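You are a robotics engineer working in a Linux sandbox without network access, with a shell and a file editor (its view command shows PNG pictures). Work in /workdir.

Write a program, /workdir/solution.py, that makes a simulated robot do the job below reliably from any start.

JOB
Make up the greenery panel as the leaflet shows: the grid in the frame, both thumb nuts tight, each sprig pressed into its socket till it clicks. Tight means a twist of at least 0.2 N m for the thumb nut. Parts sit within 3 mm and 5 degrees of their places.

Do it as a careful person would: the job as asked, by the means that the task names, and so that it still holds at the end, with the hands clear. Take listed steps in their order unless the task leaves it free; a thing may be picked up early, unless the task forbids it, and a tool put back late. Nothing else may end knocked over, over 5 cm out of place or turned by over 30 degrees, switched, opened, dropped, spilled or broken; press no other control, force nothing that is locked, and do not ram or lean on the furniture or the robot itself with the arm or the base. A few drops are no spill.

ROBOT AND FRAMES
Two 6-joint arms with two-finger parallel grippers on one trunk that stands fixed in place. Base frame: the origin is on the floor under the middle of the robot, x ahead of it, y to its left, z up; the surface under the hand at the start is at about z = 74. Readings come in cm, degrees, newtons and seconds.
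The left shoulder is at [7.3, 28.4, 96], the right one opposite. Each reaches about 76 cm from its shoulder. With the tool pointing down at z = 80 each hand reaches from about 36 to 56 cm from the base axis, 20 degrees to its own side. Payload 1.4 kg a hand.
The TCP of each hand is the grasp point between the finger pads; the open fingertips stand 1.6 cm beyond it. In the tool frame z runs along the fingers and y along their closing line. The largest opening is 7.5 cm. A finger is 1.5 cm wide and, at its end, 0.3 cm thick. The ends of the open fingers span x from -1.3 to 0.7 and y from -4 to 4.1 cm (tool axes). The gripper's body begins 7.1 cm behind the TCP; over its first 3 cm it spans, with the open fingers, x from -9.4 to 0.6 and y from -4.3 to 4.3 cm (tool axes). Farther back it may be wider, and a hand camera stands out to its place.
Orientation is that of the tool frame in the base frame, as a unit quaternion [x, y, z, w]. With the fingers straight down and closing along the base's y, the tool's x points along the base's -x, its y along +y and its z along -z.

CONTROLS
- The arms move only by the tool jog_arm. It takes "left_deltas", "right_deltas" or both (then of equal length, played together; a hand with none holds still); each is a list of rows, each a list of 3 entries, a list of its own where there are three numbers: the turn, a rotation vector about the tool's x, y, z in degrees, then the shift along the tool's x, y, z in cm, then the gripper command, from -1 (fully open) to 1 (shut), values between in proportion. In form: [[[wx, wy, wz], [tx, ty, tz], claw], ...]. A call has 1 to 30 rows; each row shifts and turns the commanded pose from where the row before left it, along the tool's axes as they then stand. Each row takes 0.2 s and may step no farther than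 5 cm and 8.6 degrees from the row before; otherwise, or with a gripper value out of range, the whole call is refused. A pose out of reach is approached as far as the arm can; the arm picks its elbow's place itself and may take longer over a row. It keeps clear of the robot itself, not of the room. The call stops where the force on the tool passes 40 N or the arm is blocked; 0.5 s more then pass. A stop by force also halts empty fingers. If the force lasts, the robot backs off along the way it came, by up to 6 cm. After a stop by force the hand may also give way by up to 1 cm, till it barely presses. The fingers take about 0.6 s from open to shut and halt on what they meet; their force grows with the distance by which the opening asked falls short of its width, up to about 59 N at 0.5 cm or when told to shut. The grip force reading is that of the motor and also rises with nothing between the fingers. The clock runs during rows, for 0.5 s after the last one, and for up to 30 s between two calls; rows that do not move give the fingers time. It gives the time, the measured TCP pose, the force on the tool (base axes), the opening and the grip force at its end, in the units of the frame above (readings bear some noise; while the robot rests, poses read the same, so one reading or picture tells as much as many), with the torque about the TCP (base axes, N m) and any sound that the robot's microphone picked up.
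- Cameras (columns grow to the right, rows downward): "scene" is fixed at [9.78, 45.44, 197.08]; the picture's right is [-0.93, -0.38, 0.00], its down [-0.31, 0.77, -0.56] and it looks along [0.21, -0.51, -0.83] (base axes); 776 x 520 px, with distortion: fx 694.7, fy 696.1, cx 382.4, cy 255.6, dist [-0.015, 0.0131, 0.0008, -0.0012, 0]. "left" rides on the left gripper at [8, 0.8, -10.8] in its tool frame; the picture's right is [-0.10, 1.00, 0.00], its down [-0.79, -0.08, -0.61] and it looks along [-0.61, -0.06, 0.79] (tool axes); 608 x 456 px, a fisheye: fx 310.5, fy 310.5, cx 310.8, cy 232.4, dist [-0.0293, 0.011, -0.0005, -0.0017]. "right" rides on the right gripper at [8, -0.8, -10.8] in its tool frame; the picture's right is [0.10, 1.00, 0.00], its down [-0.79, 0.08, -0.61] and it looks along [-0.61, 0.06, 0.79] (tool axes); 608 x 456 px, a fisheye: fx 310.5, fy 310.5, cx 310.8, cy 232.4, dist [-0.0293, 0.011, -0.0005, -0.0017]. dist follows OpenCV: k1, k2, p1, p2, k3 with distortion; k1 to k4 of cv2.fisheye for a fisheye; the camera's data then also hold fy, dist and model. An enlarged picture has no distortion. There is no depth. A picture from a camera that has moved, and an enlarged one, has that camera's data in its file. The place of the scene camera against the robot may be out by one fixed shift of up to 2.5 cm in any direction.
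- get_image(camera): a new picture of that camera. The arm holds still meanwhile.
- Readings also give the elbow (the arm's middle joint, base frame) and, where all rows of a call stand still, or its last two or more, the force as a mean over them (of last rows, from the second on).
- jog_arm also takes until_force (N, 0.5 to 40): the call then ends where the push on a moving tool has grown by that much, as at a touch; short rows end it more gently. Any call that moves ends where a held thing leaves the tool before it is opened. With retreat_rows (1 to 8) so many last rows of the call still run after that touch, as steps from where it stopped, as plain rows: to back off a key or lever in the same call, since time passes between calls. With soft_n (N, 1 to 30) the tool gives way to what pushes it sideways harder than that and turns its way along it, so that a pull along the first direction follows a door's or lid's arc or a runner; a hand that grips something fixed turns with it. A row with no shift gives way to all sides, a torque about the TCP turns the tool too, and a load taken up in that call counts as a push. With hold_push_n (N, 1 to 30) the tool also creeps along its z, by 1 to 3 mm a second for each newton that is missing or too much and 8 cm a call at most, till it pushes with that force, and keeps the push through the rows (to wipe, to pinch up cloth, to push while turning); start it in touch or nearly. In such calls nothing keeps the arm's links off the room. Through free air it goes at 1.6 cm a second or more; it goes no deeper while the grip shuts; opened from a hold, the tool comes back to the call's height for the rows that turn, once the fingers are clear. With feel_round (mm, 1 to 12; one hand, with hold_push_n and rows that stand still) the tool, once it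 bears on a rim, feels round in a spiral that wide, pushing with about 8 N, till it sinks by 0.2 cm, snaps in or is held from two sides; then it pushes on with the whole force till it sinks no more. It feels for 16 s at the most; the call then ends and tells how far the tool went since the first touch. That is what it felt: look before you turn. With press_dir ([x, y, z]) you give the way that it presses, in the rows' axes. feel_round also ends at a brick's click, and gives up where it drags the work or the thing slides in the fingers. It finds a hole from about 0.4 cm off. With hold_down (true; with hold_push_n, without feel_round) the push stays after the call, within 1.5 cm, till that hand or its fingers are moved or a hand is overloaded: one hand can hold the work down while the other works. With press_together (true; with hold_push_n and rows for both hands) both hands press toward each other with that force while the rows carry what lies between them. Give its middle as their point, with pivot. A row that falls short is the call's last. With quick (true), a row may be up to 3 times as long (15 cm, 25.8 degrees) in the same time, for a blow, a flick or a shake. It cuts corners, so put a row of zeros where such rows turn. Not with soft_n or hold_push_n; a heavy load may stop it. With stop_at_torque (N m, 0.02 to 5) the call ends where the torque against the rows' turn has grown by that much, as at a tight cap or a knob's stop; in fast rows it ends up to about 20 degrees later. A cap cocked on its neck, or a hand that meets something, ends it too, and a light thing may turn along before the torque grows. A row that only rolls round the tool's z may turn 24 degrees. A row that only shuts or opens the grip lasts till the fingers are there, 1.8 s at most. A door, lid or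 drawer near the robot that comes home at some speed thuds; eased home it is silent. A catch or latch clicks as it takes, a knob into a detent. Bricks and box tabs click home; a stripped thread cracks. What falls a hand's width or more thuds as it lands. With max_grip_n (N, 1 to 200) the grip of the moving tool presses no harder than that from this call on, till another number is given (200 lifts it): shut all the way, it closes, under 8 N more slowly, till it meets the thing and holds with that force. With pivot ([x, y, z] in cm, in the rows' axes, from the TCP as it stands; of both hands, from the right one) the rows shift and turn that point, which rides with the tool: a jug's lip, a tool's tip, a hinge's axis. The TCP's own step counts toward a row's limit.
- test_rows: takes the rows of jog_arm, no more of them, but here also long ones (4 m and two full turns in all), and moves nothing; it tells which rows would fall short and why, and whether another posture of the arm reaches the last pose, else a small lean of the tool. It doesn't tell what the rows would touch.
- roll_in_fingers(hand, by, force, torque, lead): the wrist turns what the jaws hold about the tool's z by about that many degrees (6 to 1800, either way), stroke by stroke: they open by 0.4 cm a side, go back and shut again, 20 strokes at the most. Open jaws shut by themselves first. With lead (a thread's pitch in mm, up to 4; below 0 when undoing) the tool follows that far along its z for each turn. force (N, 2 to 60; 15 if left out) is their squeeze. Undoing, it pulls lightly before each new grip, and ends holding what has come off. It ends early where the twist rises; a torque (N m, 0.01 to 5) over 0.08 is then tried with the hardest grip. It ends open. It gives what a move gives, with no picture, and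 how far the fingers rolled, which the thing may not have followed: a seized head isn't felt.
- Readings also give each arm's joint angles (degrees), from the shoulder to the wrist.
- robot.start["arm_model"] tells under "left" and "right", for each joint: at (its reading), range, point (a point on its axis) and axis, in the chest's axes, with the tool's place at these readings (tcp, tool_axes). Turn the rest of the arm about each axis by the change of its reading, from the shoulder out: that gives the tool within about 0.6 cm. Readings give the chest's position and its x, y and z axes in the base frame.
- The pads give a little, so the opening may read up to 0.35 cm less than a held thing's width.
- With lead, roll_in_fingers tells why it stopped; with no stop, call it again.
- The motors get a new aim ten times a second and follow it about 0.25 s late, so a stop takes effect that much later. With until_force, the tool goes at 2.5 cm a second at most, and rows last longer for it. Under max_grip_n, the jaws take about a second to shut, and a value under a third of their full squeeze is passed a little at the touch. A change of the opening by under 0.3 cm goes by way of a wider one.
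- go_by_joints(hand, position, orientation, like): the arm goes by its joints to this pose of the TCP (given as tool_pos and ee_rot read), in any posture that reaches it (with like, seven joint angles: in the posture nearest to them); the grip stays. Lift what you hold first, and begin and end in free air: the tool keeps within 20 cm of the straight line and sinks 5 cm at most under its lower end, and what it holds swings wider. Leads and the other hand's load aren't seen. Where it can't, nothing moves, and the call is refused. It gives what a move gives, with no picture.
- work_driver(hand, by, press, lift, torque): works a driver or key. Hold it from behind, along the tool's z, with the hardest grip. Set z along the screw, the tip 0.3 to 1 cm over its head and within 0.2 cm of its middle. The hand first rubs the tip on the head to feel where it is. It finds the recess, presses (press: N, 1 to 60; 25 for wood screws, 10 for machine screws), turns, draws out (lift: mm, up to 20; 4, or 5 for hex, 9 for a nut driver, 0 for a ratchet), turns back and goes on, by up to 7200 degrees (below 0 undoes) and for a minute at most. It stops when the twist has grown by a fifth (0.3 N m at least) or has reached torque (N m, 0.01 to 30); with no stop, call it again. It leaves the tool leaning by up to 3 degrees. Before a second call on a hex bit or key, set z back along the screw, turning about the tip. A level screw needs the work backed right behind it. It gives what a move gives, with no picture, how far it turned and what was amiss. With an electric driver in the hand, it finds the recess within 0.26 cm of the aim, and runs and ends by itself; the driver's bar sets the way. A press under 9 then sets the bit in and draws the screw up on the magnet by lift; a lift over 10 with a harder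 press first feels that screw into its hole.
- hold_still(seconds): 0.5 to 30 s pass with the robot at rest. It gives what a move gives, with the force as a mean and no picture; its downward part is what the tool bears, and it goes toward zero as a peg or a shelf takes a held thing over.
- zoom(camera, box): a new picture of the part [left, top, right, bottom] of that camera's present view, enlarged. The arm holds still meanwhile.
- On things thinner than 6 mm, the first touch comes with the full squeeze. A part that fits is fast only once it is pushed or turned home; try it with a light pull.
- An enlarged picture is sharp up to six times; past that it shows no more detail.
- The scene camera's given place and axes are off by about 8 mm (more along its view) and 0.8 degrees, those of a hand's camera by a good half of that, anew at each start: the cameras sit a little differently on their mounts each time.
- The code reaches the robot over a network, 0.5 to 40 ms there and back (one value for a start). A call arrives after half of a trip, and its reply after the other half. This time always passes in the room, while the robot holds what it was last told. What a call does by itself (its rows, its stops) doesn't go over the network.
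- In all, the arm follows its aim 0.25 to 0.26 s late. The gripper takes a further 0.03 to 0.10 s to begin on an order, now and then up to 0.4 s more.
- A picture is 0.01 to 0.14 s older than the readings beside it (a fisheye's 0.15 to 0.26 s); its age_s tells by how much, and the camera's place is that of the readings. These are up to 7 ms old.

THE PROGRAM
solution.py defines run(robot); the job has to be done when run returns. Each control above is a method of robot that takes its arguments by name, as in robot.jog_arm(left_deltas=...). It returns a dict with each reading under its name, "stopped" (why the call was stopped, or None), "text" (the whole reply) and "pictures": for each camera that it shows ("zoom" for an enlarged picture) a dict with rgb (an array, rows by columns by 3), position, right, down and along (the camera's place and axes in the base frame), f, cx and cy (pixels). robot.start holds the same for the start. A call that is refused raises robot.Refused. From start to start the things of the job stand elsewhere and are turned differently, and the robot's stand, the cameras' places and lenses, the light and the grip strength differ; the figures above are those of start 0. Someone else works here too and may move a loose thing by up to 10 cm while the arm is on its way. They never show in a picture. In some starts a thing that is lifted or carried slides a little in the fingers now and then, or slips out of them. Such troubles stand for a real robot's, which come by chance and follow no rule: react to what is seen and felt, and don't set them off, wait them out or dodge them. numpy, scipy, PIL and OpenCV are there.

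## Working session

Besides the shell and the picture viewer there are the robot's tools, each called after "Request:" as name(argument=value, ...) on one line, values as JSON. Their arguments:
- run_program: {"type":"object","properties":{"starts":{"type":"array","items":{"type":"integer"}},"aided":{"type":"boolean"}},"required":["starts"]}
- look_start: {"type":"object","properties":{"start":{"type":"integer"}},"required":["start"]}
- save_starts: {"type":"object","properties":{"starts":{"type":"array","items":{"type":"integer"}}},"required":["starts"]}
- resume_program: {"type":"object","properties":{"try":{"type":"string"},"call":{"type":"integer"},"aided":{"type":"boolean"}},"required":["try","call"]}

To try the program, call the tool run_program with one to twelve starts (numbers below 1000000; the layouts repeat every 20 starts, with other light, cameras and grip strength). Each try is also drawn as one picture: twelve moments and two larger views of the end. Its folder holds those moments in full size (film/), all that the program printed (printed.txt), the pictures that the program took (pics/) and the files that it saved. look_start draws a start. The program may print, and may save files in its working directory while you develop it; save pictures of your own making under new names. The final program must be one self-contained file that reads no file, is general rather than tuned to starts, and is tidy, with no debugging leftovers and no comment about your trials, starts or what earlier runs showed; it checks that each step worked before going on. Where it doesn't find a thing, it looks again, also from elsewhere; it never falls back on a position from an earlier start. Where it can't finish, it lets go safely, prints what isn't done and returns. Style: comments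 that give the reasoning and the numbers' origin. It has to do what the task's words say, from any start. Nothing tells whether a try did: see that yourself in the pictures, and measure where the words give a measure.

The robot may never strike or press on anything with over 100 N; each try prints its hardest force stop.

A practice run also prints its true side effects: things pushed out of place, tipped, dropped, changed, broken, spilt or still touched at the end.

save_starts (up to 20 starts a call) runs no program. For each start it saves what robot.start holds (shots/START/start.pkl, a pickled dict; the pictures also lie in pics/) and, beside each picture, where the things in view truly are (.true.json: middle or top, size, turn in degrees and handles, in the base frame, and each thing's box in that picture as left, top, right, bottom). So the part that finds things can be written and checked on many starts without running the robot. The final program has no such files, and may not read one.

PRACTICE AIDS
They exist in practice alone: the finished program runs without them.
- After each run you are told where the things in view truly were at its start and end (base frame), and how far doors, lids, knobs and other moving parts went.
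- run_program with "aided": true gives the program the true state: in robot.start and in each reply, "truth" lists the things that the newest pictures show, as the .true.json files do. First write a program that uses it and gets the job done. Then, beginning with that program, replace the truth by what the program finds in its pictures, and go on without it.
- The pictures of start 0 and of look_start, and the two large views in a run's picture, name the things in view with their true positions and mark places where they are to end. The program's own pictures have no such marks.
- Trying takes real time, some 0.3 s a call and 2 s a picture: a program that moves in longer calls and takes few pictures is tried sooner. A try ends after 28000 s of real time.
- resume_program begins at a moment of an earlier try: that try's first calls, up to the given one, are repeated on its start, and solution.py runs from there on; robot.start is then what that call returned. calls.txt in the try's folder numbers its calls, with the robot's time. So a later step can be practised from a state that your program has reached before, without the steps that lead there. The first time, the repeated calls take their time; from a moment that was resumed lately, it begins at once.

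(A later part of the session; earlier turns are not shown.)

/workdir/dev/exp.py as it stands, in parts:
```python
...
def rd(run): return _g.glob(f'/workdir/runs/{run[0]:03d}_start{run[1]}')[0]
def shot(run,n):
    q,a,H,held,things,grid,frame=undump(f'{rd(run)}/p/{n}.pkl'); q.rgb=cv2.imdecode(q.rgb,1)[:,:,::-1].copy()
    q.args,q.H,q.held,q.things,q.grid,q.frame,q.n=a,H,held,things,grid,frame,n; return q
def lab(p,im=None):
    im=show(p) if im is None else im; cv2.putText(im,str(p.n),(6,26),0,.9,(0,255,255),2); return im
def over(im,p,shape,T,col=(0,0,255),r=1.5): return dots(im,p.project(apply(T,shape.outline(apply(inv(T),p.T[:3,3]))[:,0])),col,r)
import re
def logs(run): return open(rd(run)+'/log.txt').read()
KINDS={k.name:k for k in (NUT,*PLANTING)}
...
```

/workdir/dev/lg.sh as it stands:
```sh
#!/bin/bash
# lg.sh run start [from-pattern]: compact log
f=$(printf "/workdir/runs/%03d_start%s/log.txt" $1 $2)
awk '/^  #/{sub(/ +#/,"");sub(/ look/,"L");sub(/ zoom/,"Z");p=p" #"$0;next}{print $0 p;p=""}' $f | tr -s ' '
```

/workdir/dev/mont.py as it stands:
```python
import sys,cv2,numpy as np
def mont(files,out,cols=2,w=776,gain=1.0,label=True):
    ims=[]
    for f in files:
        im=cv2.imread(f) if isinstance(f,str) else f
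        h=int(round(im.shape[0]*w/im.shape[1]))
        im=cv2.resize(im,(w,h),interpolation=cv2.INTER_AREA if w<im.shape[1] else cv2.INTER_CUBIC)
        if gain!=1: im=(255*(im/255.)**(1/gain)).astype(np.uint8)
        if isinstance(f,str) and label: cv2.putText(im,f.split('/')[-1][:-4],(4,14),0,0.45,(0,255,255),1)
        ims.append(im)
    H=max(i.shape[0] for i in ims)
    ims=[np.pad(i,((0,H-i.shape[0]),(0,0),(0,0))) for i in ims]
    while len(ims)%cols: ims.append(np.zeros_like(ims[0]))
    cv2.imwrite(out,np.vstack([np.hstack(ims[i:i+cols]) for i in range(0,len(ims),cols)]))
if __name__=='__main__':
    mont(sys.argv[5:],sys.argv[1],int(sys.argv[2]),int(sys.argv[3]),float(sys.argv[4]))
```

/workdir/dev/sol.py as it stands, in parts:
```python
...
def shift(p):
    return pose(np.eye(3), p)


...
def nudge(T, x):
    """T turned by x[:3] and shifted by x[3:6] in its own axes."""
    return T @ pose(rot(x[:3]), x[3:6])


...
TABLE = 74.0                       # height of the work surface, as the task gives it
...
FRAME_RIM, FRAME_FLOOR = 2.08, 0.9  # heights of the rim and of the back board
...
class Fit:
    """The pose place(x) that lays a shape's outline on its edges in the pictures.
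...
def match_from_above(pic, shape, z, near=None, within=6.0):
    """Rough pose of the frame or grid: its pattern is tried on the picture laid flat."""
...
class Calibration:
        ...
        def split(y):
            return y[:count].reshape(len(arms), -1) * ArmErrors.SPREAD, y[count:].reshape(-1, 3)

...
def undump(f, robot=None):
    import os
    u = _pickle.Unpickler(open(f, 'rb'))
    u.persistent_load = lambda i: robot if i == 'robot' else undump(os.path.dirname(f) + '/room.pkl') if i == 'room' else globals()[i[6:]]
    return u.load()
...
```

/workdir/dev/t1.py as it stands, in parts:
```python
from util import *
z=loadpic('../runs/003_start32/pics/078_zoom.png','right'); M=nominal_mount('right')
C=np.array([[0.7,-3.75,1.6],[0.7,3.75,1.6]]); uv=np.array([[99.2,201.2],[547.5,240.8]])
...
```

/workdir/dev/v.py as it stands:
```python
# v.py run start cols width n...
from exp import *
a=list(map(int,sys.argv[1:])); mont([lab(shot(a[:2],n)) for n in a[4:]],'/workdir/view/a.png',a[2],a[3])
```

```bash
cd /workdir; dev/lg.sh 24 39 | grep -v turned | head -120
```

```text
== finding the parts 0.0 0.0
heads thumb nut [0.76 0.54 0.51 0.43] #3L #6L #9L #12L #15L #18L #21L #24L #27L #30L #33L #36L #39L #42L
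heads white sprig [0.91 0.46]
heads yellow sprig [0.9 0.87 0.87 0.84 0.51 0.47]
heads purple sprig [0.99 0.95 0.51 0.46]
heads boxwood sprig [0.96 0.95 0.94 0.81]
checkpoint 14 call 42
== the grid in the frame 22.7 48.2
eyes [36.61 22.27 0.01 38.76 0.06 0.15] #45L
held 398 0.83 [-0.16 -0. -0.08 0.03 -0.03 0.02] #48L #51L #54L #59L #63L #68L
 STOP 69 stopped in row 6 (left hand): the held thing left the tool; the commanded pose is now the measured one
SHORT [40.29 15.01 80.19] [21.56 48.62 88.17] [-59.31 0.92 125.8 52.27 91.26 71.9 ] [ 30.08 30.63 108.19 41.22 89.85 -104.64]
TROUBLE the left hand did not get to its place
== the grid in the frame 109.4 48.2
eyes [36.05 24.17 0.17 38.38 1.85 0.03] #76L
held 408 0.85 [ 0.01 0.26 0.15 0.01 -0.02 0.03] #79L #83L #86L #90L #92L #97L
 STOP 98 stopped in row 7 (left hand): the held thing left the tool; the commanded pose is now the measured one
SHORT [40.26 15.06 80.18] [24.93 49.71 91.31] [-37.87 3.05 116.38 59.75 89.28 -81.3 ] [17.62 36.47 98.37 45.39 90.12 62.69]
TROUBLE the left hand did not get to its place
== the grid in the frame 153.2 48.2
eyes [39.31 27.27 0.03 36.59 4.99 0.11] #105L
held 348 0.87 [ 0.12 -0.11 -0.06 -0.02 0.09 0.14] #108L #111L #115L #119L #121L #128L
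held 308 0.65 [-0.15 -0. 0.25 -0.01 -0.01 0.01] #132Z #133Z #134L
studs 91 0.67 [-0. -0.01 -0.15 -0.03 -0.13 -0.09]
held 239 0.5 [-0.01 -0.08 0.11 0.01 0. -0. ] #140Z #141Z #142L
studs 65 0.48 [-0. 0.01 -0.01 0.01 -0.05 0.05]
left 0.24 [-0.04 -0.03 0.04]
eyes [11.33 0.17 0.94 11.11 0.16 0.84] #154L
checkpoint 13 call 154
== the first thumb nut 222.1 48.2
study 0.7 [ 0.33 -0.25 0.21 -0.03 0.1 -0.09] #157L
study 0.57 [-0.11 0.21 0.25 -0.14 0.12 -0.04] #160L
study 0.69 [ 0.31 -0.05 0.02 0.02 0.07 0.01] #164L
study 0.66 [ 0.4 -0.02 0.31 0.05 0.2 -0.02] #167L
located thumb nut [23.48 3.89 75.39] [0. 0. 1.] 0.92 #170L #171Z #174L #175Z
plan 0.06 left [ 0.21 -0. 0.98]
take 0.94 [-0.07 -0.01 0.03] #179Z
take 0.92 [ 0.05 -0.05 0.07] #183Z
gap 2.4 [0.03 0.1 0.81]
 inhand 35 0.83 [-0. 0.34 0.04 0.01 0.02] #186Z
 inhand 36 0.86 [ 0.01 0.35 0.01 -0. -0.01] #189Z
 grid 162 0.57 [ 0.02 -0.02 -0.04 -0. -0.03 0.03] #190L
 sunk [ 0.05 0.01 -0.01] [0.3, -0.1, 5.7]
 inhand 35 0.83 [ 0.01 -0.49 0.01 0. -0.01] #203Z
 grid 163 0.56 [ 0.02 0.03 -0.02 -0.01 0.02 -0.01] #204L
 RIM [ 0.07 -0.03 0.04] [ 0.14 -0.08 -0.05]
 sunk [-0. 0.07 -0.52] [-4.0, 1.4, 6.4]
stroke 27 [ 0.05 0.2 -0.98]
twist [0, 0.25, 0.23, 0.17, 0.1, 0.1, 0.21, 0.27, 0.3, 0.3, 0.35, 0.48, 0.43]
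nut 0.98 [ 0.01 -0.04 0. 0.01 -0.03 0.24] #291Z
checkpoint 12 call 291
== the second thumb nut 469.2 48.2
study 0.72 [-0.07 -0.15 0.13 -0.04 0.22 0.03] #297L #300L #303L #306L #309L #312L #315L #322L #325L #328L #331L #334L #337L #340L #343L
study 0.71 [-0.34 0.27 0.19 0.17 0.3 0.02] #346L
study 0.65 [-0.18 0.24 0.26 -0.05 0.28 0.04] #349L
study 0.7 [-0.16 -0.05 0.26 -0.13 0.26 0.04] #352L
located thumb nut [ 56.18 -17.5 75.28] [0. 0. 1.] 0.71 #355L #356Z #359L #360Z
plan 7.89 right [ 0.59 -0. 0.81]
take 0.89 [ 0.05 -0.17 0.06] #364Z
take 0.31 [-0.05 0.04 0.06] #368Z
located thumb nut [ 56.15 -17.65 75.46] [0. 0. 1.] 0.89 #373L #374Z #378L #379Z
plan 8.73 right [ 0.59 -0. 0.81]
take 0.89 [ 0.08 -0.16 -0.03] #384Z
take 0.28 [0.01 0.02 0.01] #388Z
located thumb nut [ 56.15 -17.61 75.47] [0. 0. 1.] 0.89 #393L #394Z #398L #399Z
plan 8.89 right [ 0.59 -0. 0.81]
take 0.89 [ 0.03 -0.07 0. ] #404Z
take 0.4 [ 0.06 -0.08 -0.02] #407Z
gap 2.26 [ 0.16 -0.02 0.76]
 inhand 30 0.61 [-0.03 1.78 -0.03 0.01 0. ] #410Z
 inhand 40 0.82 [-0.05 -0.41 0.01 0. -0.04] #413Z
 grid 301 0.65 [-0.02 0. -0.1 0.1 -0.07 -0.04] #414L
 sunk [-0.04 -0.01 -0.14] [-1.2, -2.2, 9.0]
 inhand 40 0.82 [-0.04 0.07 0.01 -0. -0.02] #422Z
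 grid 288 0.63 [-0.13 -0.01 -0.07 0.1 -0.1 -0.15] #423L
 RIM [-0.04 -0.01 -0.02] [-0.01 0.05 -0.05]
 sunk [-0.01 -0.04 -0.33] [-0.7, -0.2, 7.8]
study 0.63 [ 0.34 -0.08 -0.03 0.09 -0.17 -0.07] #444L
study 0.57 [-0.11 -0.05 0.04 0.1 -0.17 -0.01] #448L
study 0.64 [ 0.17 0. -0.19 0.07 -0.26 -0.02] #451L
study 0.66 [ 0.07 -0.04 -0.16 0.1 -0.2 0.03] #454L
stroke 27 [ 0. 0.21 -0.98]
twist [0, -0.06, 0.01, 0.12, 0.36, 0.38, 0.33, 0.42, 0.43]
nut 0.86 [ 0.06 -0.01 0. -0.18 0.1 0.4 ] #521Z
TROUBLE the nut is not down on the grid
== the second thumb nut 852.3 652.4
stroke 27 [ 0. 0.21 -0.98]
twist [0, 0.17, 0.03, 0.15, 0.0, 0.15, 0.23, 0.3, 0.44, 0.5]
 NOTE 540 left hand out of reach, approached as far as the arm can: row 1 (row 1: the arm can't take that pose from this posture; short by 0.0 cm and 3.0 degrees)
nut 0.88 [ 0.04 -0.01 0. -0.17 0.1 0.52] #542Z
TROUBLE the nut is not down on the grid
== the second thumb nut 871.5 652.4
stroke 27 [ 0. 0.21 -0.98]
twist [0, 0.18, 0.21, 0.13, 0.03, -0.02, 0.1, 0.18, 0.39, 0.57]
nut 0.86 [ 0.05 -0.01 0. -0.17 0.11 0.41] #562Z
TROUBLE the nut is not down on the grid
== the second thumb nut 889.6 652.4
stroke 27 [ 0. 0.21 -0.98]
twist [0, 0.21, 0.22, 0.12, 0.07, 0.03, 0.01, 0.15, 0.26, 0.36, 0.45, 0.51]
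nut 0.98 [ 0.04 -0.02 0. -0.14 0.11 0.45] #585Z
TROUBLE the nut is not down on the grid
== the second thumb nut 910.2 652.4
stroke 27 [ 0. 0.21 -0.98]
twist [0, 0.22, 0.3, 0.18, 0.15, 0.06, -0.05, 0.01, 0.14, 0.35, 0.4, 0.62]
nut 0.89 [ 0.03 -0.02 0. -0.15 0.12 0.43] #607Z
TROUBLE the nut is not down on the grid
== the second thumb nut 929.6 652.4
stroke 27 [ 0. 0.21 -0.98]
twist [0, 0.25, 0.36, 0.3, 0.24, 0.25, 0.06, 0.01, 0.1, 0.22, 0.35, 0.44, 0.58]
nut 0.97 [ 0.04 -0.02 0. -0.14 0.11 0.44] #630Z
TROUBLE the nut is not down on the grid
== drawing back 950.2 652.4
```

```bash
cd /workdir/dev; python3 v.py 24 34 4 480 69 70 71 77 78 79 87 88 94 95 207 211; cp ../view/a.png ../view/b.png;  python3 v.py 24 36 4 480 69 70 73 74 75 89 103 106 111 114 115 116
```

```text
(no output)
```

View /workdir/view/b.png

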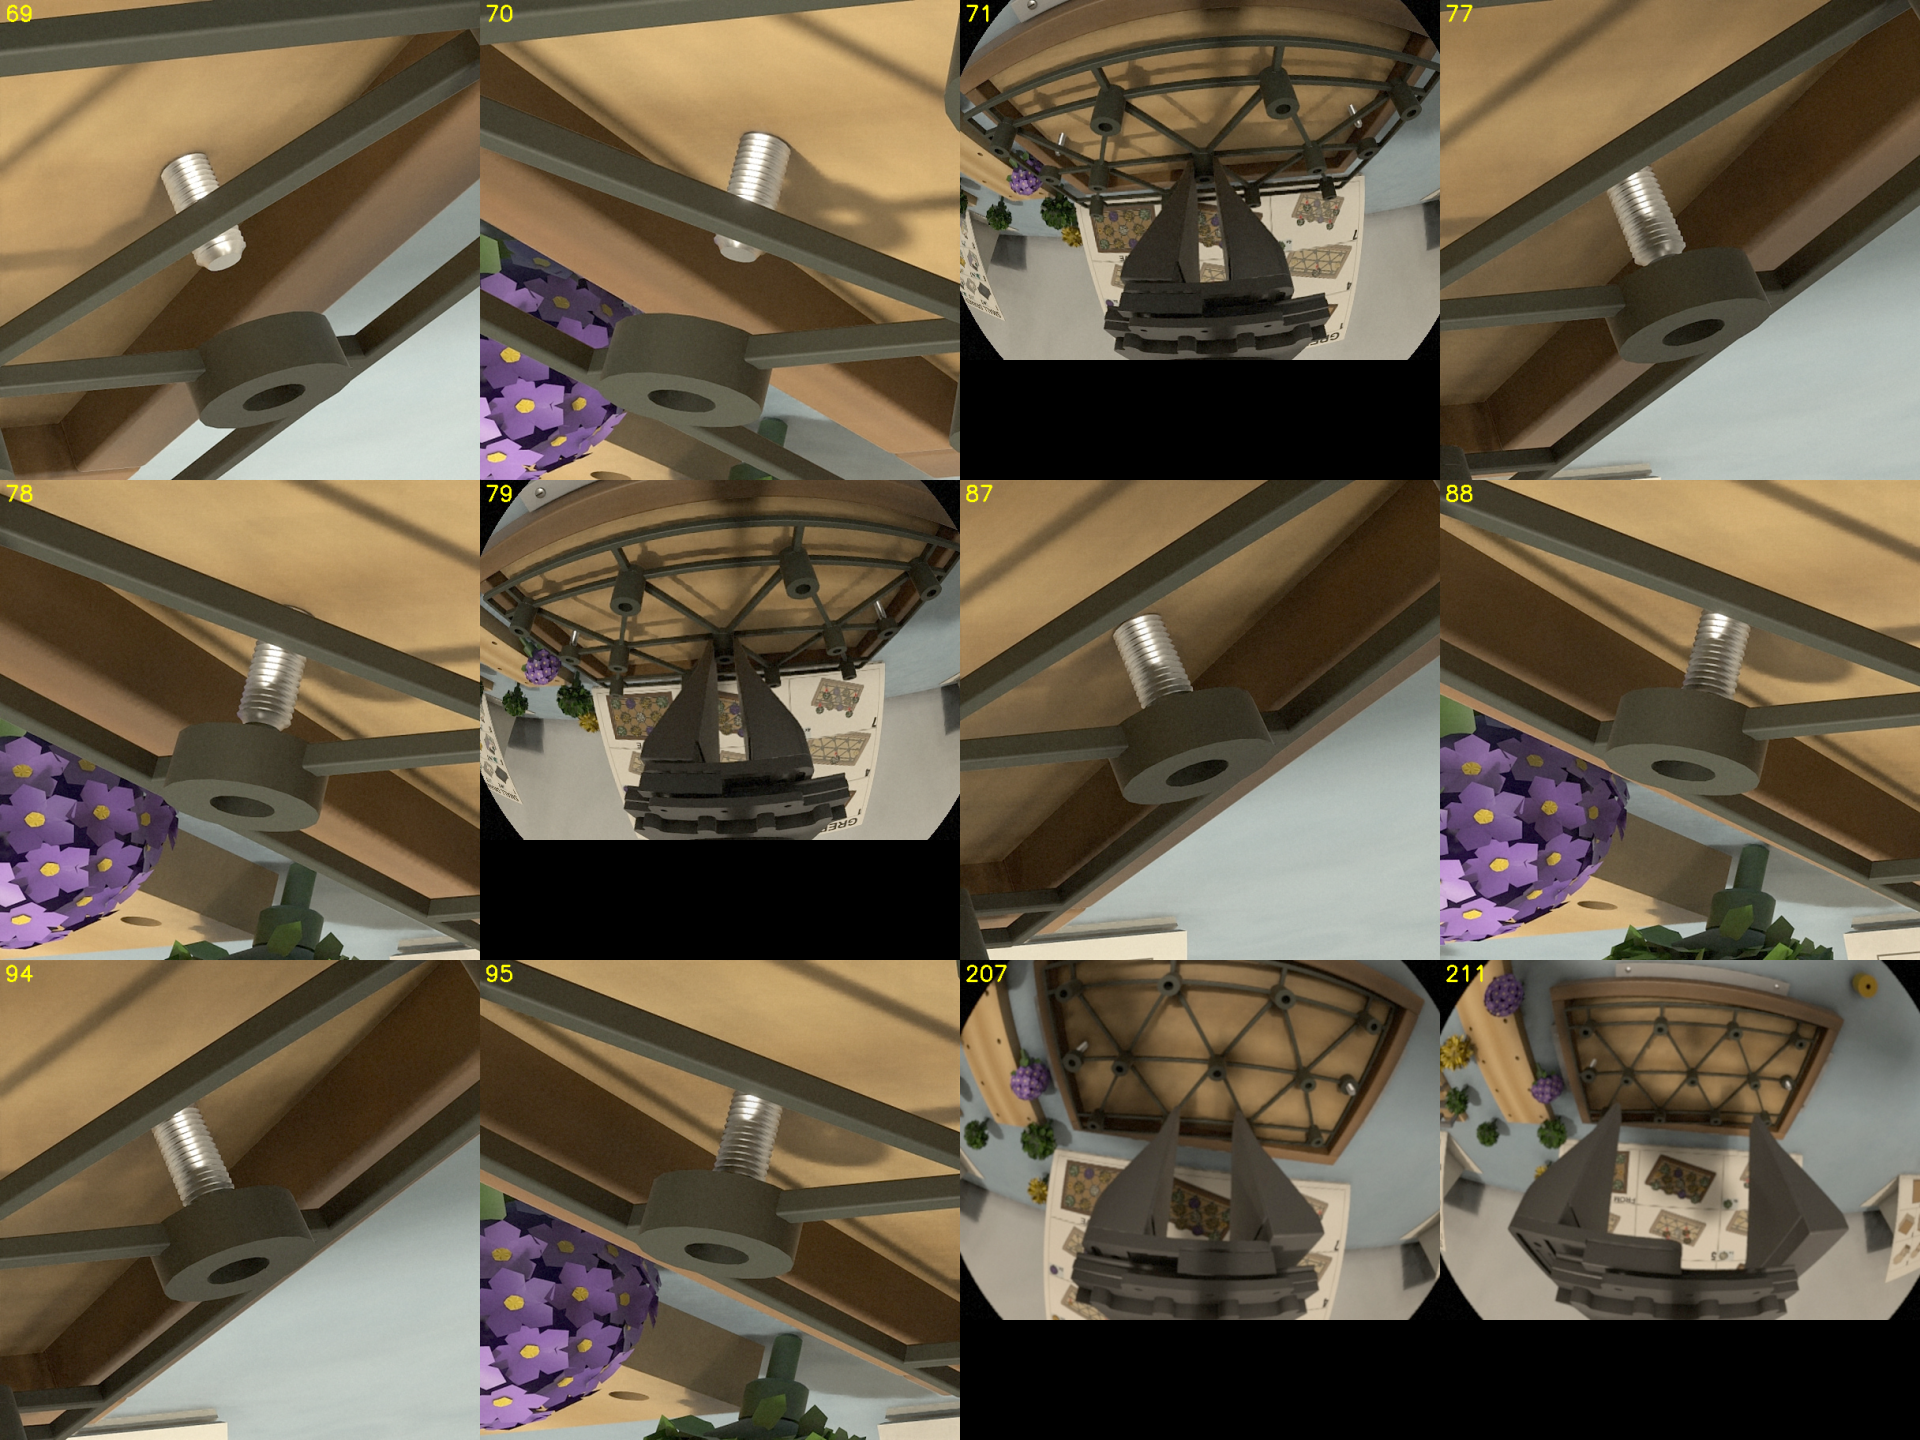

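View /workdir/view/a.png

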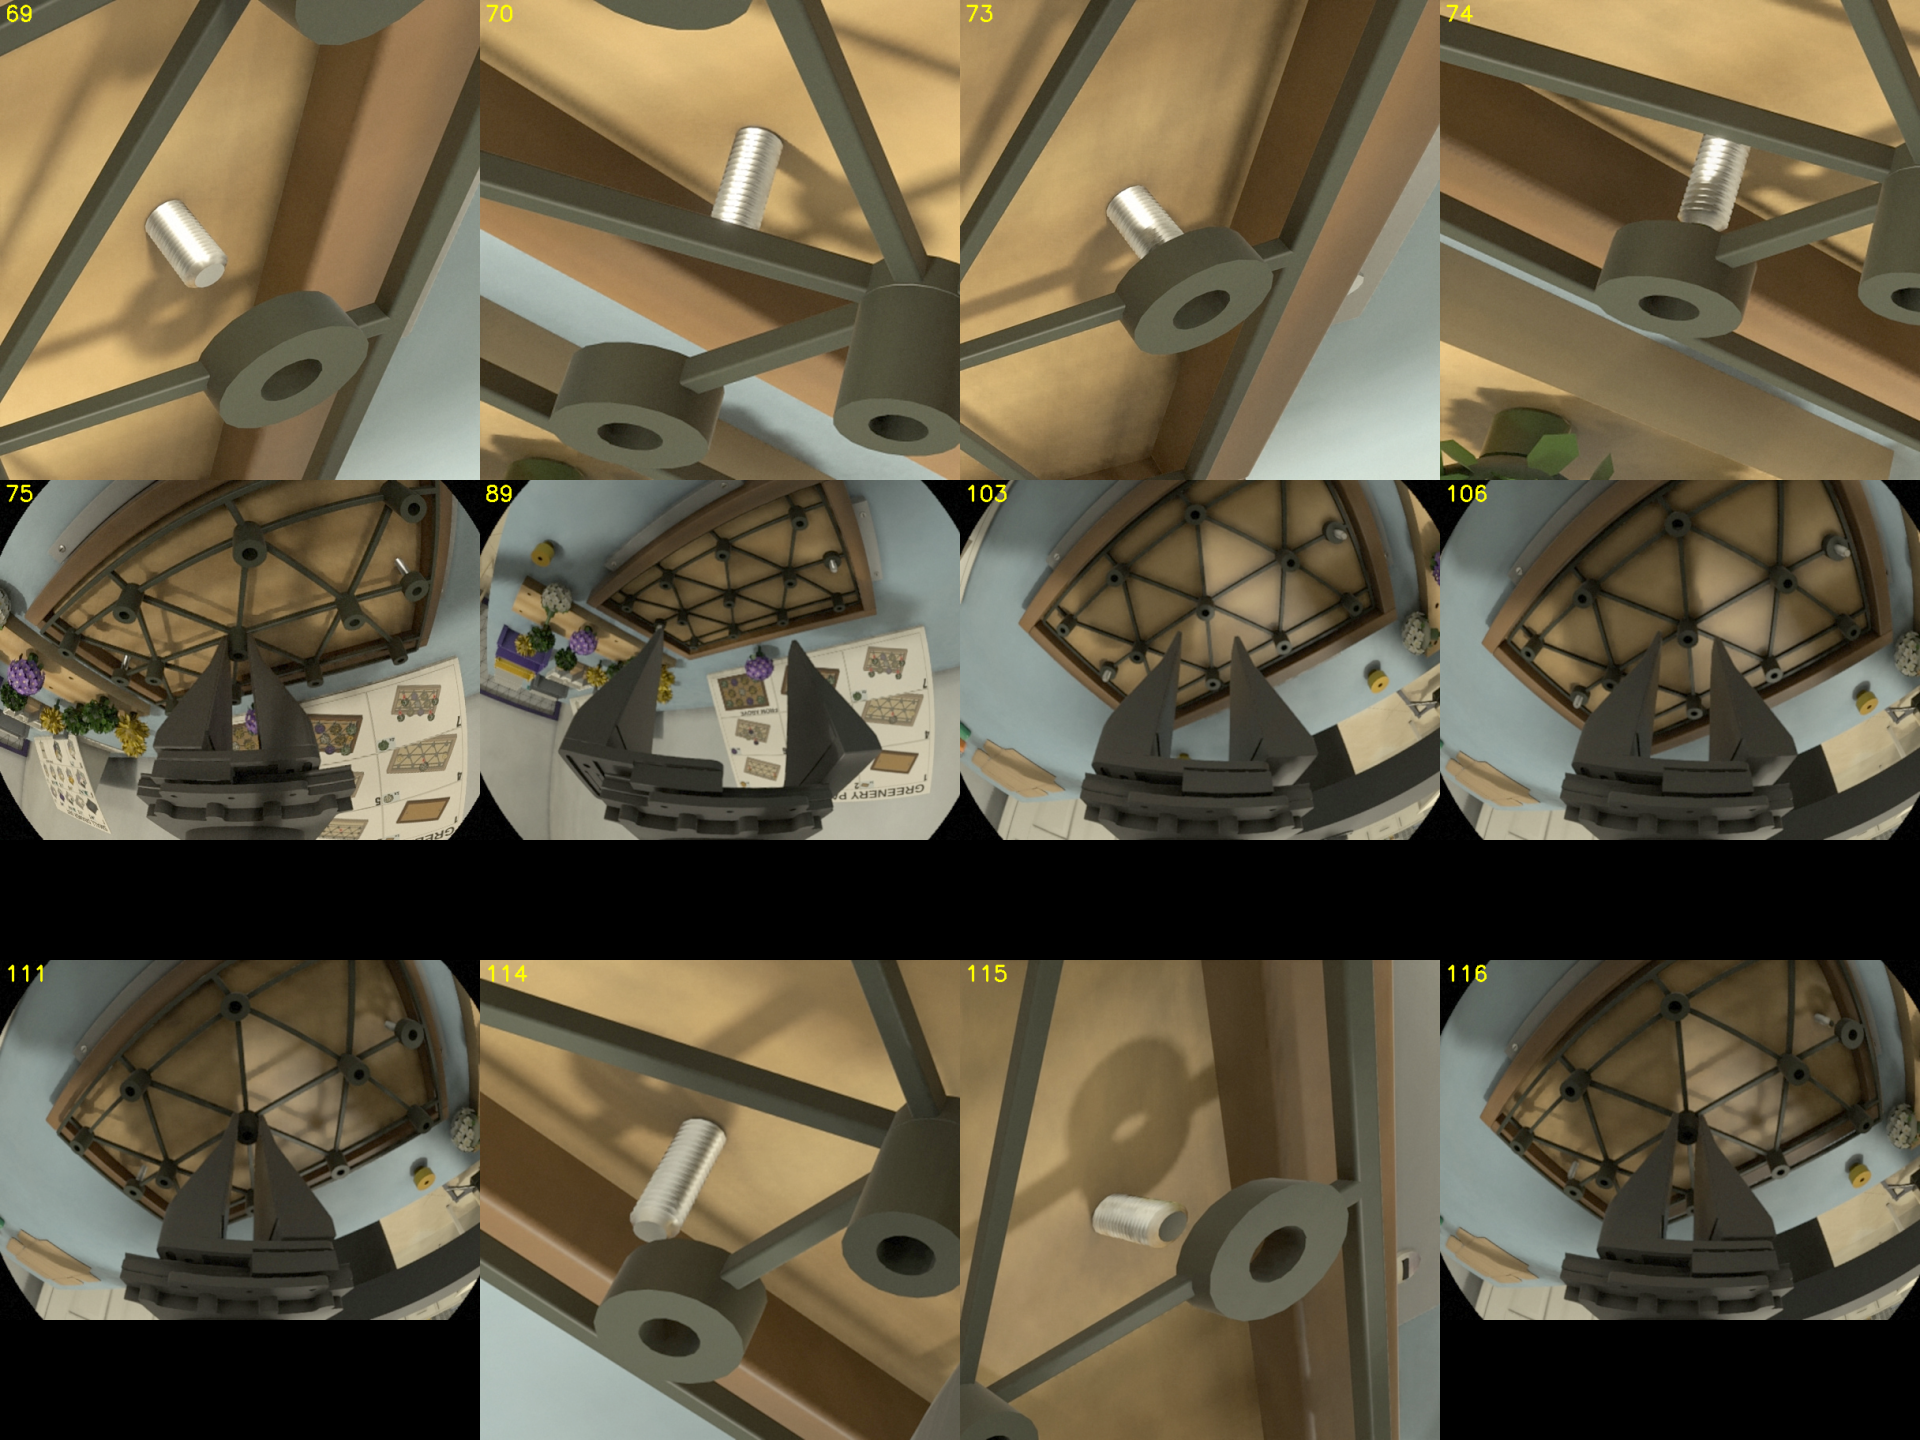

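```bash
cd /workdir/dev; cat util.py | head -60; grep -h -m1 -A0 '^studs' ../runs/0{1[5-9],2}*/log.txt | tr -s ' '; grep -c '^left' ../runs/0{1[5-9],2}*/log.txt | tr '\n' ' ' | sed 's/..\/runs\///g; s/\/log.txt//g'; cat > t12.py <<'E'
from exp import *
ims=[]
for run,ns in (((24,36),(89,103,106,190)),((24,34),(207,211))):
  for n in ns:
    p=shot(run,n); F=p.frame.T
    g=F@shift([0,0,FRAME_FLOOR])
    fit=Fit([p],Grid,lambda x:nudge(g,x),[3,3,3,2,2,2],(1.5,1,.6,.35,.2))
    f2=Fit([p],Grid,lambda x:nudge(g,x),[1,1,1,.4,.4,.4],(.6,.35,.2))
    f3=Fit([p],Frame,lambda x:nudge(F,x),[1,1,1,.4,.4,.4],(.6,.35,.2))
    print(run,n,p.arm.hand,fit.count,round(fit.support,2),fit.x,'|',f2.count,round(f2.support,2),f2.x,'|',f3.count,round(f3.support,2),f3.x)
    ims.append(over(lab(p),p,Grid,fit.T,r=1))
mont(ims,'/workdir/view/a.png',3,640)
E
python3 t12.py
```

```text
import json,pickle,glob,sys,time
from sol import *
import sol
from mont import mont
np.set_printoptions(precision=2,suppress=True,linewidth=190)
class FakeArm:
    def __init__(s,hand,q=None,gap=7.5): s.hand=hand; s.q=q; s.gap=gap; s.errors=ArmErrors(hand)
def rawpic(path):
    p=json.load(open(path[:-4]+'.json')); p['rgb']=cv2.imread(path)[:,:,::-1].copy(); return p
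def loadpic(path,hand=None,gap=7.5,tint=None,arm=None):
    p=rawpic(path); name=path[:-4].split('_')[-1]
    if arm: hand=arm.hand
    hand=hand or (name if name in SIDE else None)
    if tint is None: tint=table_colour(rawpic(path.rsplit('/',1)[0]+f'/000_{hand or "scene"}.png')['rgb'])
    if hand:
        arm=arm or FakeArm(hand); arm.gap=gap; arm.q=inverse(hand,Picture(p,tint).stand@inv(nominal_mount(hand)))
    return Picture(p,tint,arm)
def truth(s):
    th={}
    for c in ['scene','left','right']:
        for t in json.load(open(f'/workdir/shots/{s%20}/pics/000_{c}.true.json'))['things']: th[(t['name'],tuple(t.get('centre',[])))]=t
    return list(th.values())
def show(pic,g=0.7): return (255*(pic.rgb[:,:,::-1]/255.)**g).astype(np.uint8).copy()
def dots(im,uv,col=(0,0,255),r=1,k=1):
    for p in np.reshape(uv,(-1,2)):
        if np.all(np.abs(p)<5000): cv2.circle(im,tuple(np.round(((p+.5)*k-.5)*8).astype(int).tolist()),int(r*8),col,-1,cv2.LINE_AA,3)
    return im
def tri(pics,uvs):
    A=np.zeros((3,3));b=np.zeros(3)
    for p,uv in zip(pics,uvs):
        d=p.T[:3,:3]@p.rays(uv); M=np.eye(3)-np.outer(d,d); A+=M; b+=M@p.T[:3,3]
    return np.linalg.solve(A,b)
def plot(series,w=1500,h=260,title=''):
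    Y=np.array(series,float); lo,hi=Y.min(),Y.max(); im=np.full((h,w,3),255,np.uint8)
    cols=[(0,0,220),(0,160,0),(220,0,0),(0,160,220),(200,0,200),(0,0,0)]
    for v in np.linspace(lo,hi,5):
        y=int(h-12-(v-lo)/(hi-lo+1e-9)*(h-24)); cv2.line(im,(0,y),(w,y),(220,220,220)); cv2.putText(im,f'{v:.2f}',(0,y),0,.4,(0,0,0))
    for k,y in enumerate(Y):
        P=np.c_[np.linspace(45,w-5,len(y)),h-12-(y-lo)/(hi-lo+1e-9)*(h-24)].astype(np.int32); cv2.polylines(im,[P],False,cols[k%6],1,cv2.LINE_AA)
    cv2.putText(im,title,(60,14),0,.5,(0,0,0)); return im
studs 109 0.8 [-0.01 -0. -0.05 0.02 0.04 -0.04]
--
studs 58 0.43 [-0. 0. -0.03 0.02 -0.04 -0.05]
--
studs 92 0.68 [-0. 0.01 0.02 0.14 -0.05 0.02]
--
studs 98 0.72 [-0. -0.01 -0.21 0.04 -0.06 -0.04]
--
studs 109 0.8 [-0. -0. 0. 0.08 -0.12 -0.03]
--
studs 53 0.39 [-0. 0.01 0.3 -0.01 -0.07 0. ]
--
studs 95 0.7 [-0. 0. 0.08 0.1 -0.14 -0.02]
--
studs 105 0.77 [-0. 0.01 0.02 0.07 -0.13 -0.1 ]
--
studs 97 0.71 [-0. 0. -0.2 0.13 0.07 -0.04]
--
studs 94 0.69 [-0. -0.01 -0.22 0.03 -0.12 -0.04]
--
studs 91 0.67 [-0. 0.01 -0.11 -0.01 -0.06 -0.01]
--
studs 50 0.37 [-0. 0.01 0.25 -0.25 -0.17 -0.02]
--
studs 75 0.55 [-0. 0.01 -0.1 0.11 -0. -0.05]
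--
studs 105 0.77 [-0. 0.01 0.08 0.03 -0.01 -0.12]
--
studs 73 0.54 [-0. 0. -0.29 -0.08 0.04 -0.15]
--
studs 102 0.75 [ 0. 0. 0.03 -0.06 0.06 0. ]
--
studs 96 0.71 [-0. 0. -0.04 -0.01 0.03 0.01]
--
studs 103 0.76 [-0. 0.01 -0.05 0.03 -0.04 0.02]
--
studs 91 0.67 [-0. -0.01 -0.15 -0.03 -0.13 -0.09]
--
studs 74 0.54 [-0. -0. 0.19 -0.1 0.17 -0.11]
016_start21:1 016_start22:1 016_start24:2 016_start25:3 019_start21:1 019_start22:1 019_start24:2 019_start25:1 021_start25:0 022_start20:1 022_start23:2 022_start27:3 022_start28:1 023_start20:1 023_start23:1 023_start28:1 023_start29:1 024_start34:6 024_start36:7 024_start39:1 024_start48:1 (24, 36) 89 right 353 0.64 [-0.55 -0.33  0.08  0.54 -0.26  0.82] | 95 0.17 [ 1.72 -0.6   0.55 -0.33 -0.27 -0.38] | 46 0.16 [-0.42  0.19 -0.29 -0.36 -0.04  0.2 ]
(24, 36) 103 right 286 0.63 [-0.87  0.03  0.17  0.46 -0.51  0.99] | 164 0.35 [ 0.98  0.26  0.16  0.38 -0.34  0.52] | 62 0.26 [-0.49  0.08 -0.02 -0.05  0.2   0.22]
(24, 36) 106 right 261 0.6 [-0.67 -0.    0.04  0.47 -0.54  0.94] | 152 0.34 [ 0.03  0.22  0.03  0.35 -0.23  0.25] | 69 0.29 [-0.41  0.12 -0.07 -0.04  0.21  0.3 ]
(24, 36) 190 right 100 0.18 [ 0.07 -2.    1.45  0.85  1.53  1.08] | 50 0.09 [ 0.27  0.08  0.57 -0.01 -0.1   0.08] | 66 0.22 [ 0.29  0.17  0.11  0.39 -0.31  0.28]
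(24, 34) 207 right 255 0.52 [-0.09  3.82  1.07  0.01  0.02  0.91] | 124 0.25 [-0.26  0.55  0.27 -0.02 -0.19  0.19] | 152 0.63 [-0.34  0.05  0.13  0.01  0.23  0.02]
(24, 34) 211 right 316 0.6 [-0.27  3.67  1.08  0.19 -0.04  0.94] | 135 0.25 [-1.1   0.11 -0.19  0.08  0.14  0.4 ] | 167 0.6 [0.07 0.1  0.1  0.21 0.03 0.06]
```

View /workdir/view/a.png

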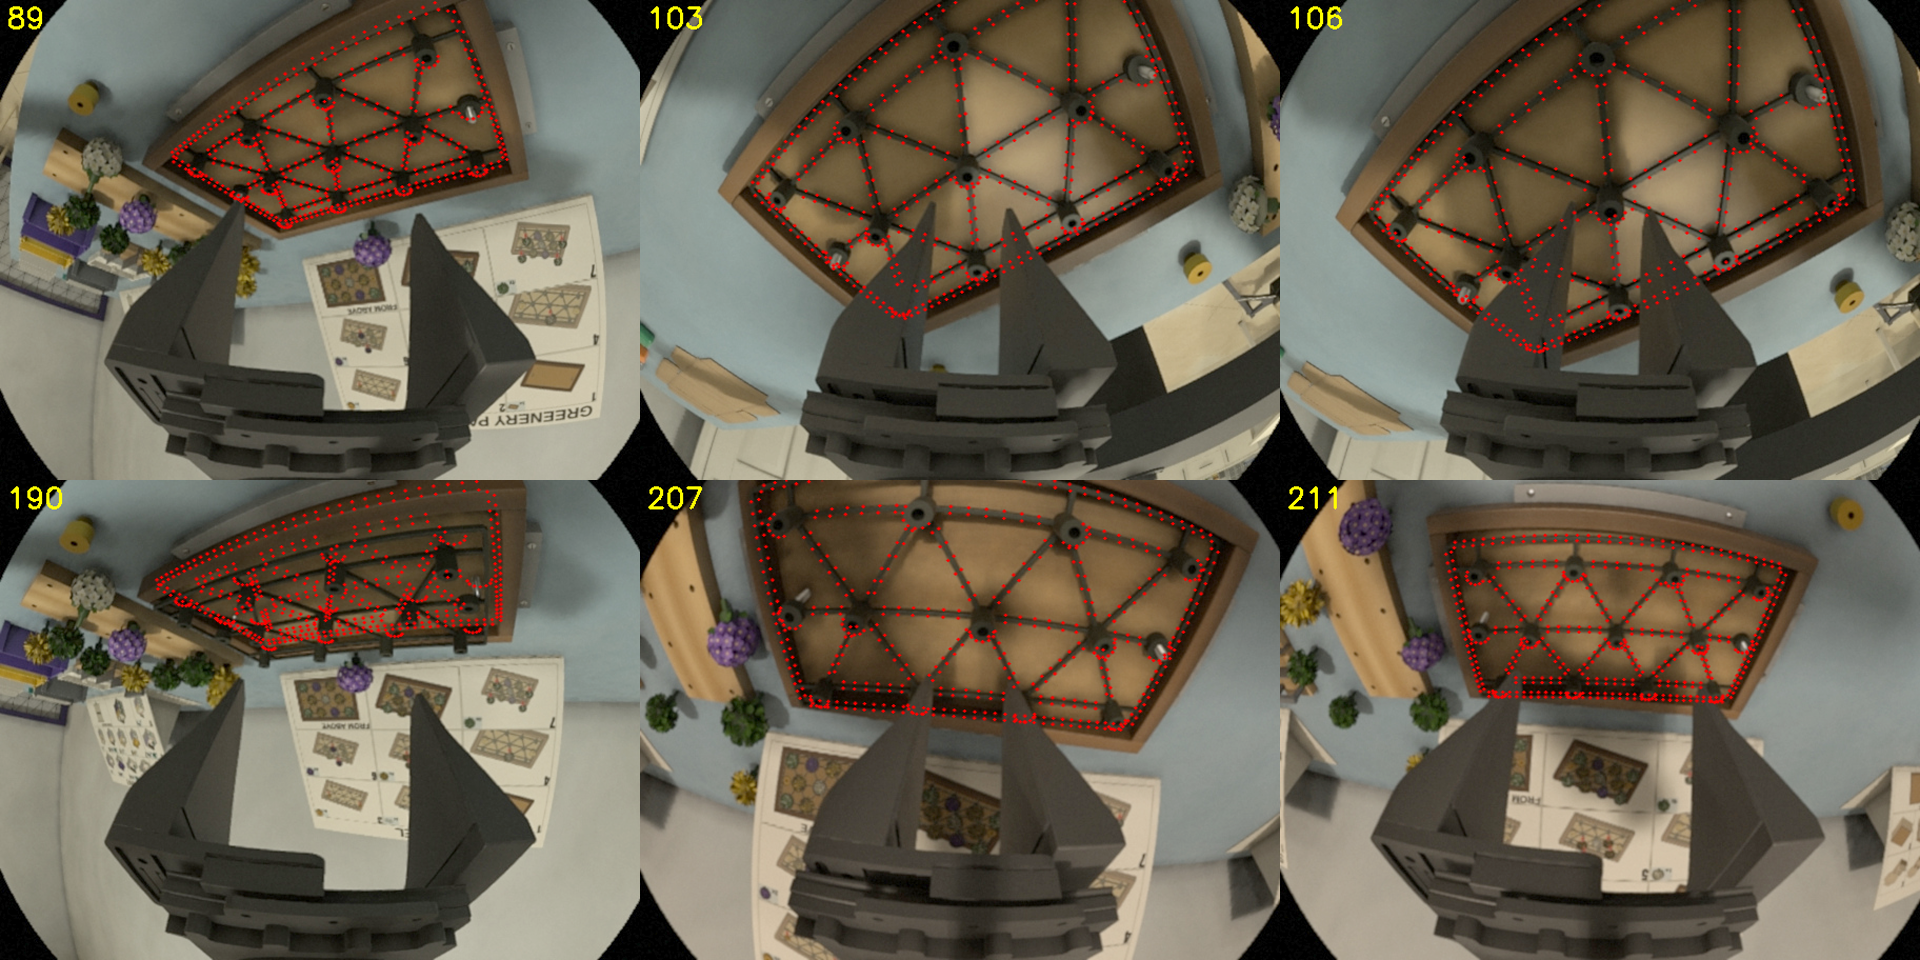

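```bash
cd /workdir/dev; cat >> exp.py <<'E'
def first_cp(run):
    job=undump(sorted(_g.glob(rd(run)+'/cp*.pkl'),key=lambda f:-int(f.split('cp')[-1][:-4]))[0])[0]
    for t in job.things: t.kind=KINDS[t.kind.name]
    return job
def all_runs(lo,hi=999): return [(int(d.split('/')[-1][:3]),int(d.split('start')[1])) for d in sorted(_g.glob('/workdir/runs/*_start*')) if lo<=int(d.split('/')[-1][:3])<=hi and _g.glob(d+'/p/3.pkl')]
def survey_pics(run,job):
    pics=[shot(run,int(m)) for m in re.findall(r'#(\d+) look',logs(run))[:14]]
    for p in pics: p.arm=[a for a in job.arms if a.hand==p.arm.hand][0]
    return pics
E
cat > t13.py <<'E'
from exp import *
for run in all_runs(19):
    job=first_cp(run); c=job.calibration
    print(run,job.frame.place,{a.hand:''.join(c.panels[s[2]].shape.__name__[0] for s in c.sightings[a]) for a in job.arms})
run=(24,36); job=first_cp(run); ims=[]
for p in survey_pics(run,job)[7:11]+[shot(run,n) for n in (92,96)]:
    g=match_from_above(p,Frame,TABLE); f=Fit([p],Frame,lambda x:nudge(g,x),[3,3,3,2,2,2],(1.5,1,.6,.35,.2)); print(p.n,g[:3,3],f.count,f.support,f.x)
    ims.append(over(over(lab(p),p,Frame,f.T,r=1),p,Frame,job.frame.T,(255,0,0),1))
mont(ims,'/workdir/view/a.png',3,640)
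E
python3 t13.py
```

```text
(19, 21) [ 44.89 -22.26  90.98] {'left': 'GGGGGGFFF', 'right': 'GGGGGFFFFF'}
(19, 22) [ 44.42 -23.27  89.94] {'left': 'GGGGGFF', 'right': 'GGGFFFFF'}
(19, 24) [44.49 -8.97 88.78] {'left': 'GGGGGGFFFF', 'right': 'GGFFFFF'}
(19, 25) [ 44.   -14.25  88.72] {'left': 'GGGGGFFF', 'right': 'GGGFFFFFF'}
(22, 20) [ 39.48 -27.37  91.28] {'left': 'GGGGGGF', 'right': 'GGGGFFFFF'}
(22, 23) [ 49.12 -29.22  88.23] {'left': 'GGGGGGFF', 'right': 'GGGGFFFFFF'}
(22, 27) [49.81 -8.15 90.31] {'left': 'GGGGGGFFF', 'right': 'GGFFFFF'}
(22, 28) [ 49.31 -18.35  89.26] {'left': 'GGGGGFFF', 'right': 'GGGGFFFFFF'}
(23, 20) [ 39.52 -27.35  91.35] {'left': 'GGGGGGF', 'right': 'GGGGFFFFF'}
(23, 23) [ 49.12 -29.23  88.26] {'left': 'GGGGGGFF', 'right': 'GGGGFFFFFF'}
(23, 28) [ 49.32 -18.37  89.25] {'left': 'GGGGGFFF', 'right': 'GGGGFFFFFF'}
(23, 29) [43.99 -3.01 90.37] {'left': 'GGGGGGFFFF', 'right': 'GGFFFFF'}
(24, 34) [48.72 -7.97 90.55] {'left': 'GGGGGGFFF', 'right': 'GFFFFF'}
(24, 36) [50.03 -3.32 90.37] {'left': 'GGGGGGFFF', 'right': 'GFFFF'}
(24, 39) [ 40.64  14.52 135.05] {'left': 'GGGFFFFF', 'right': 'FFFF'}
(24, 48) [ 49.29 -18.41  89.27] {'left': 'GGGGGGFFF', 'right': 'GGGFFFFFF'}
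24 [49.5 -3.  74. ] 184 0.7796610169491526 [-0.15  0.29  2.3  -0.34 -0.45  0.08]
27 [50.5 -2.5 74. ] 143 0.7606382978723404 [ 1.32 -1.25 -0.58 -0.61 -0.05 -0.54]
30 [50.5 -3.  74. ] 210 0.7023411371237458 [ 0.71 -0.21 -1.53 -0.28  0.4   0.02]
33 [41.  57.5 74. ] 8 0.028985507246376812 [ 2.3  -0.57 -0.51 -0.01 -0.88 -0.26]
92 [53.  -1.5 74. ] 102 0.3422818791946309 [-0.25 -0.29  2.21 -0.85 -0.96 -1.07]
96 [50.5 -3.5 74. ] 141 0.5053763440860215 [-0.96 -0.52  2.21  0.57  0.09  0.91]
```

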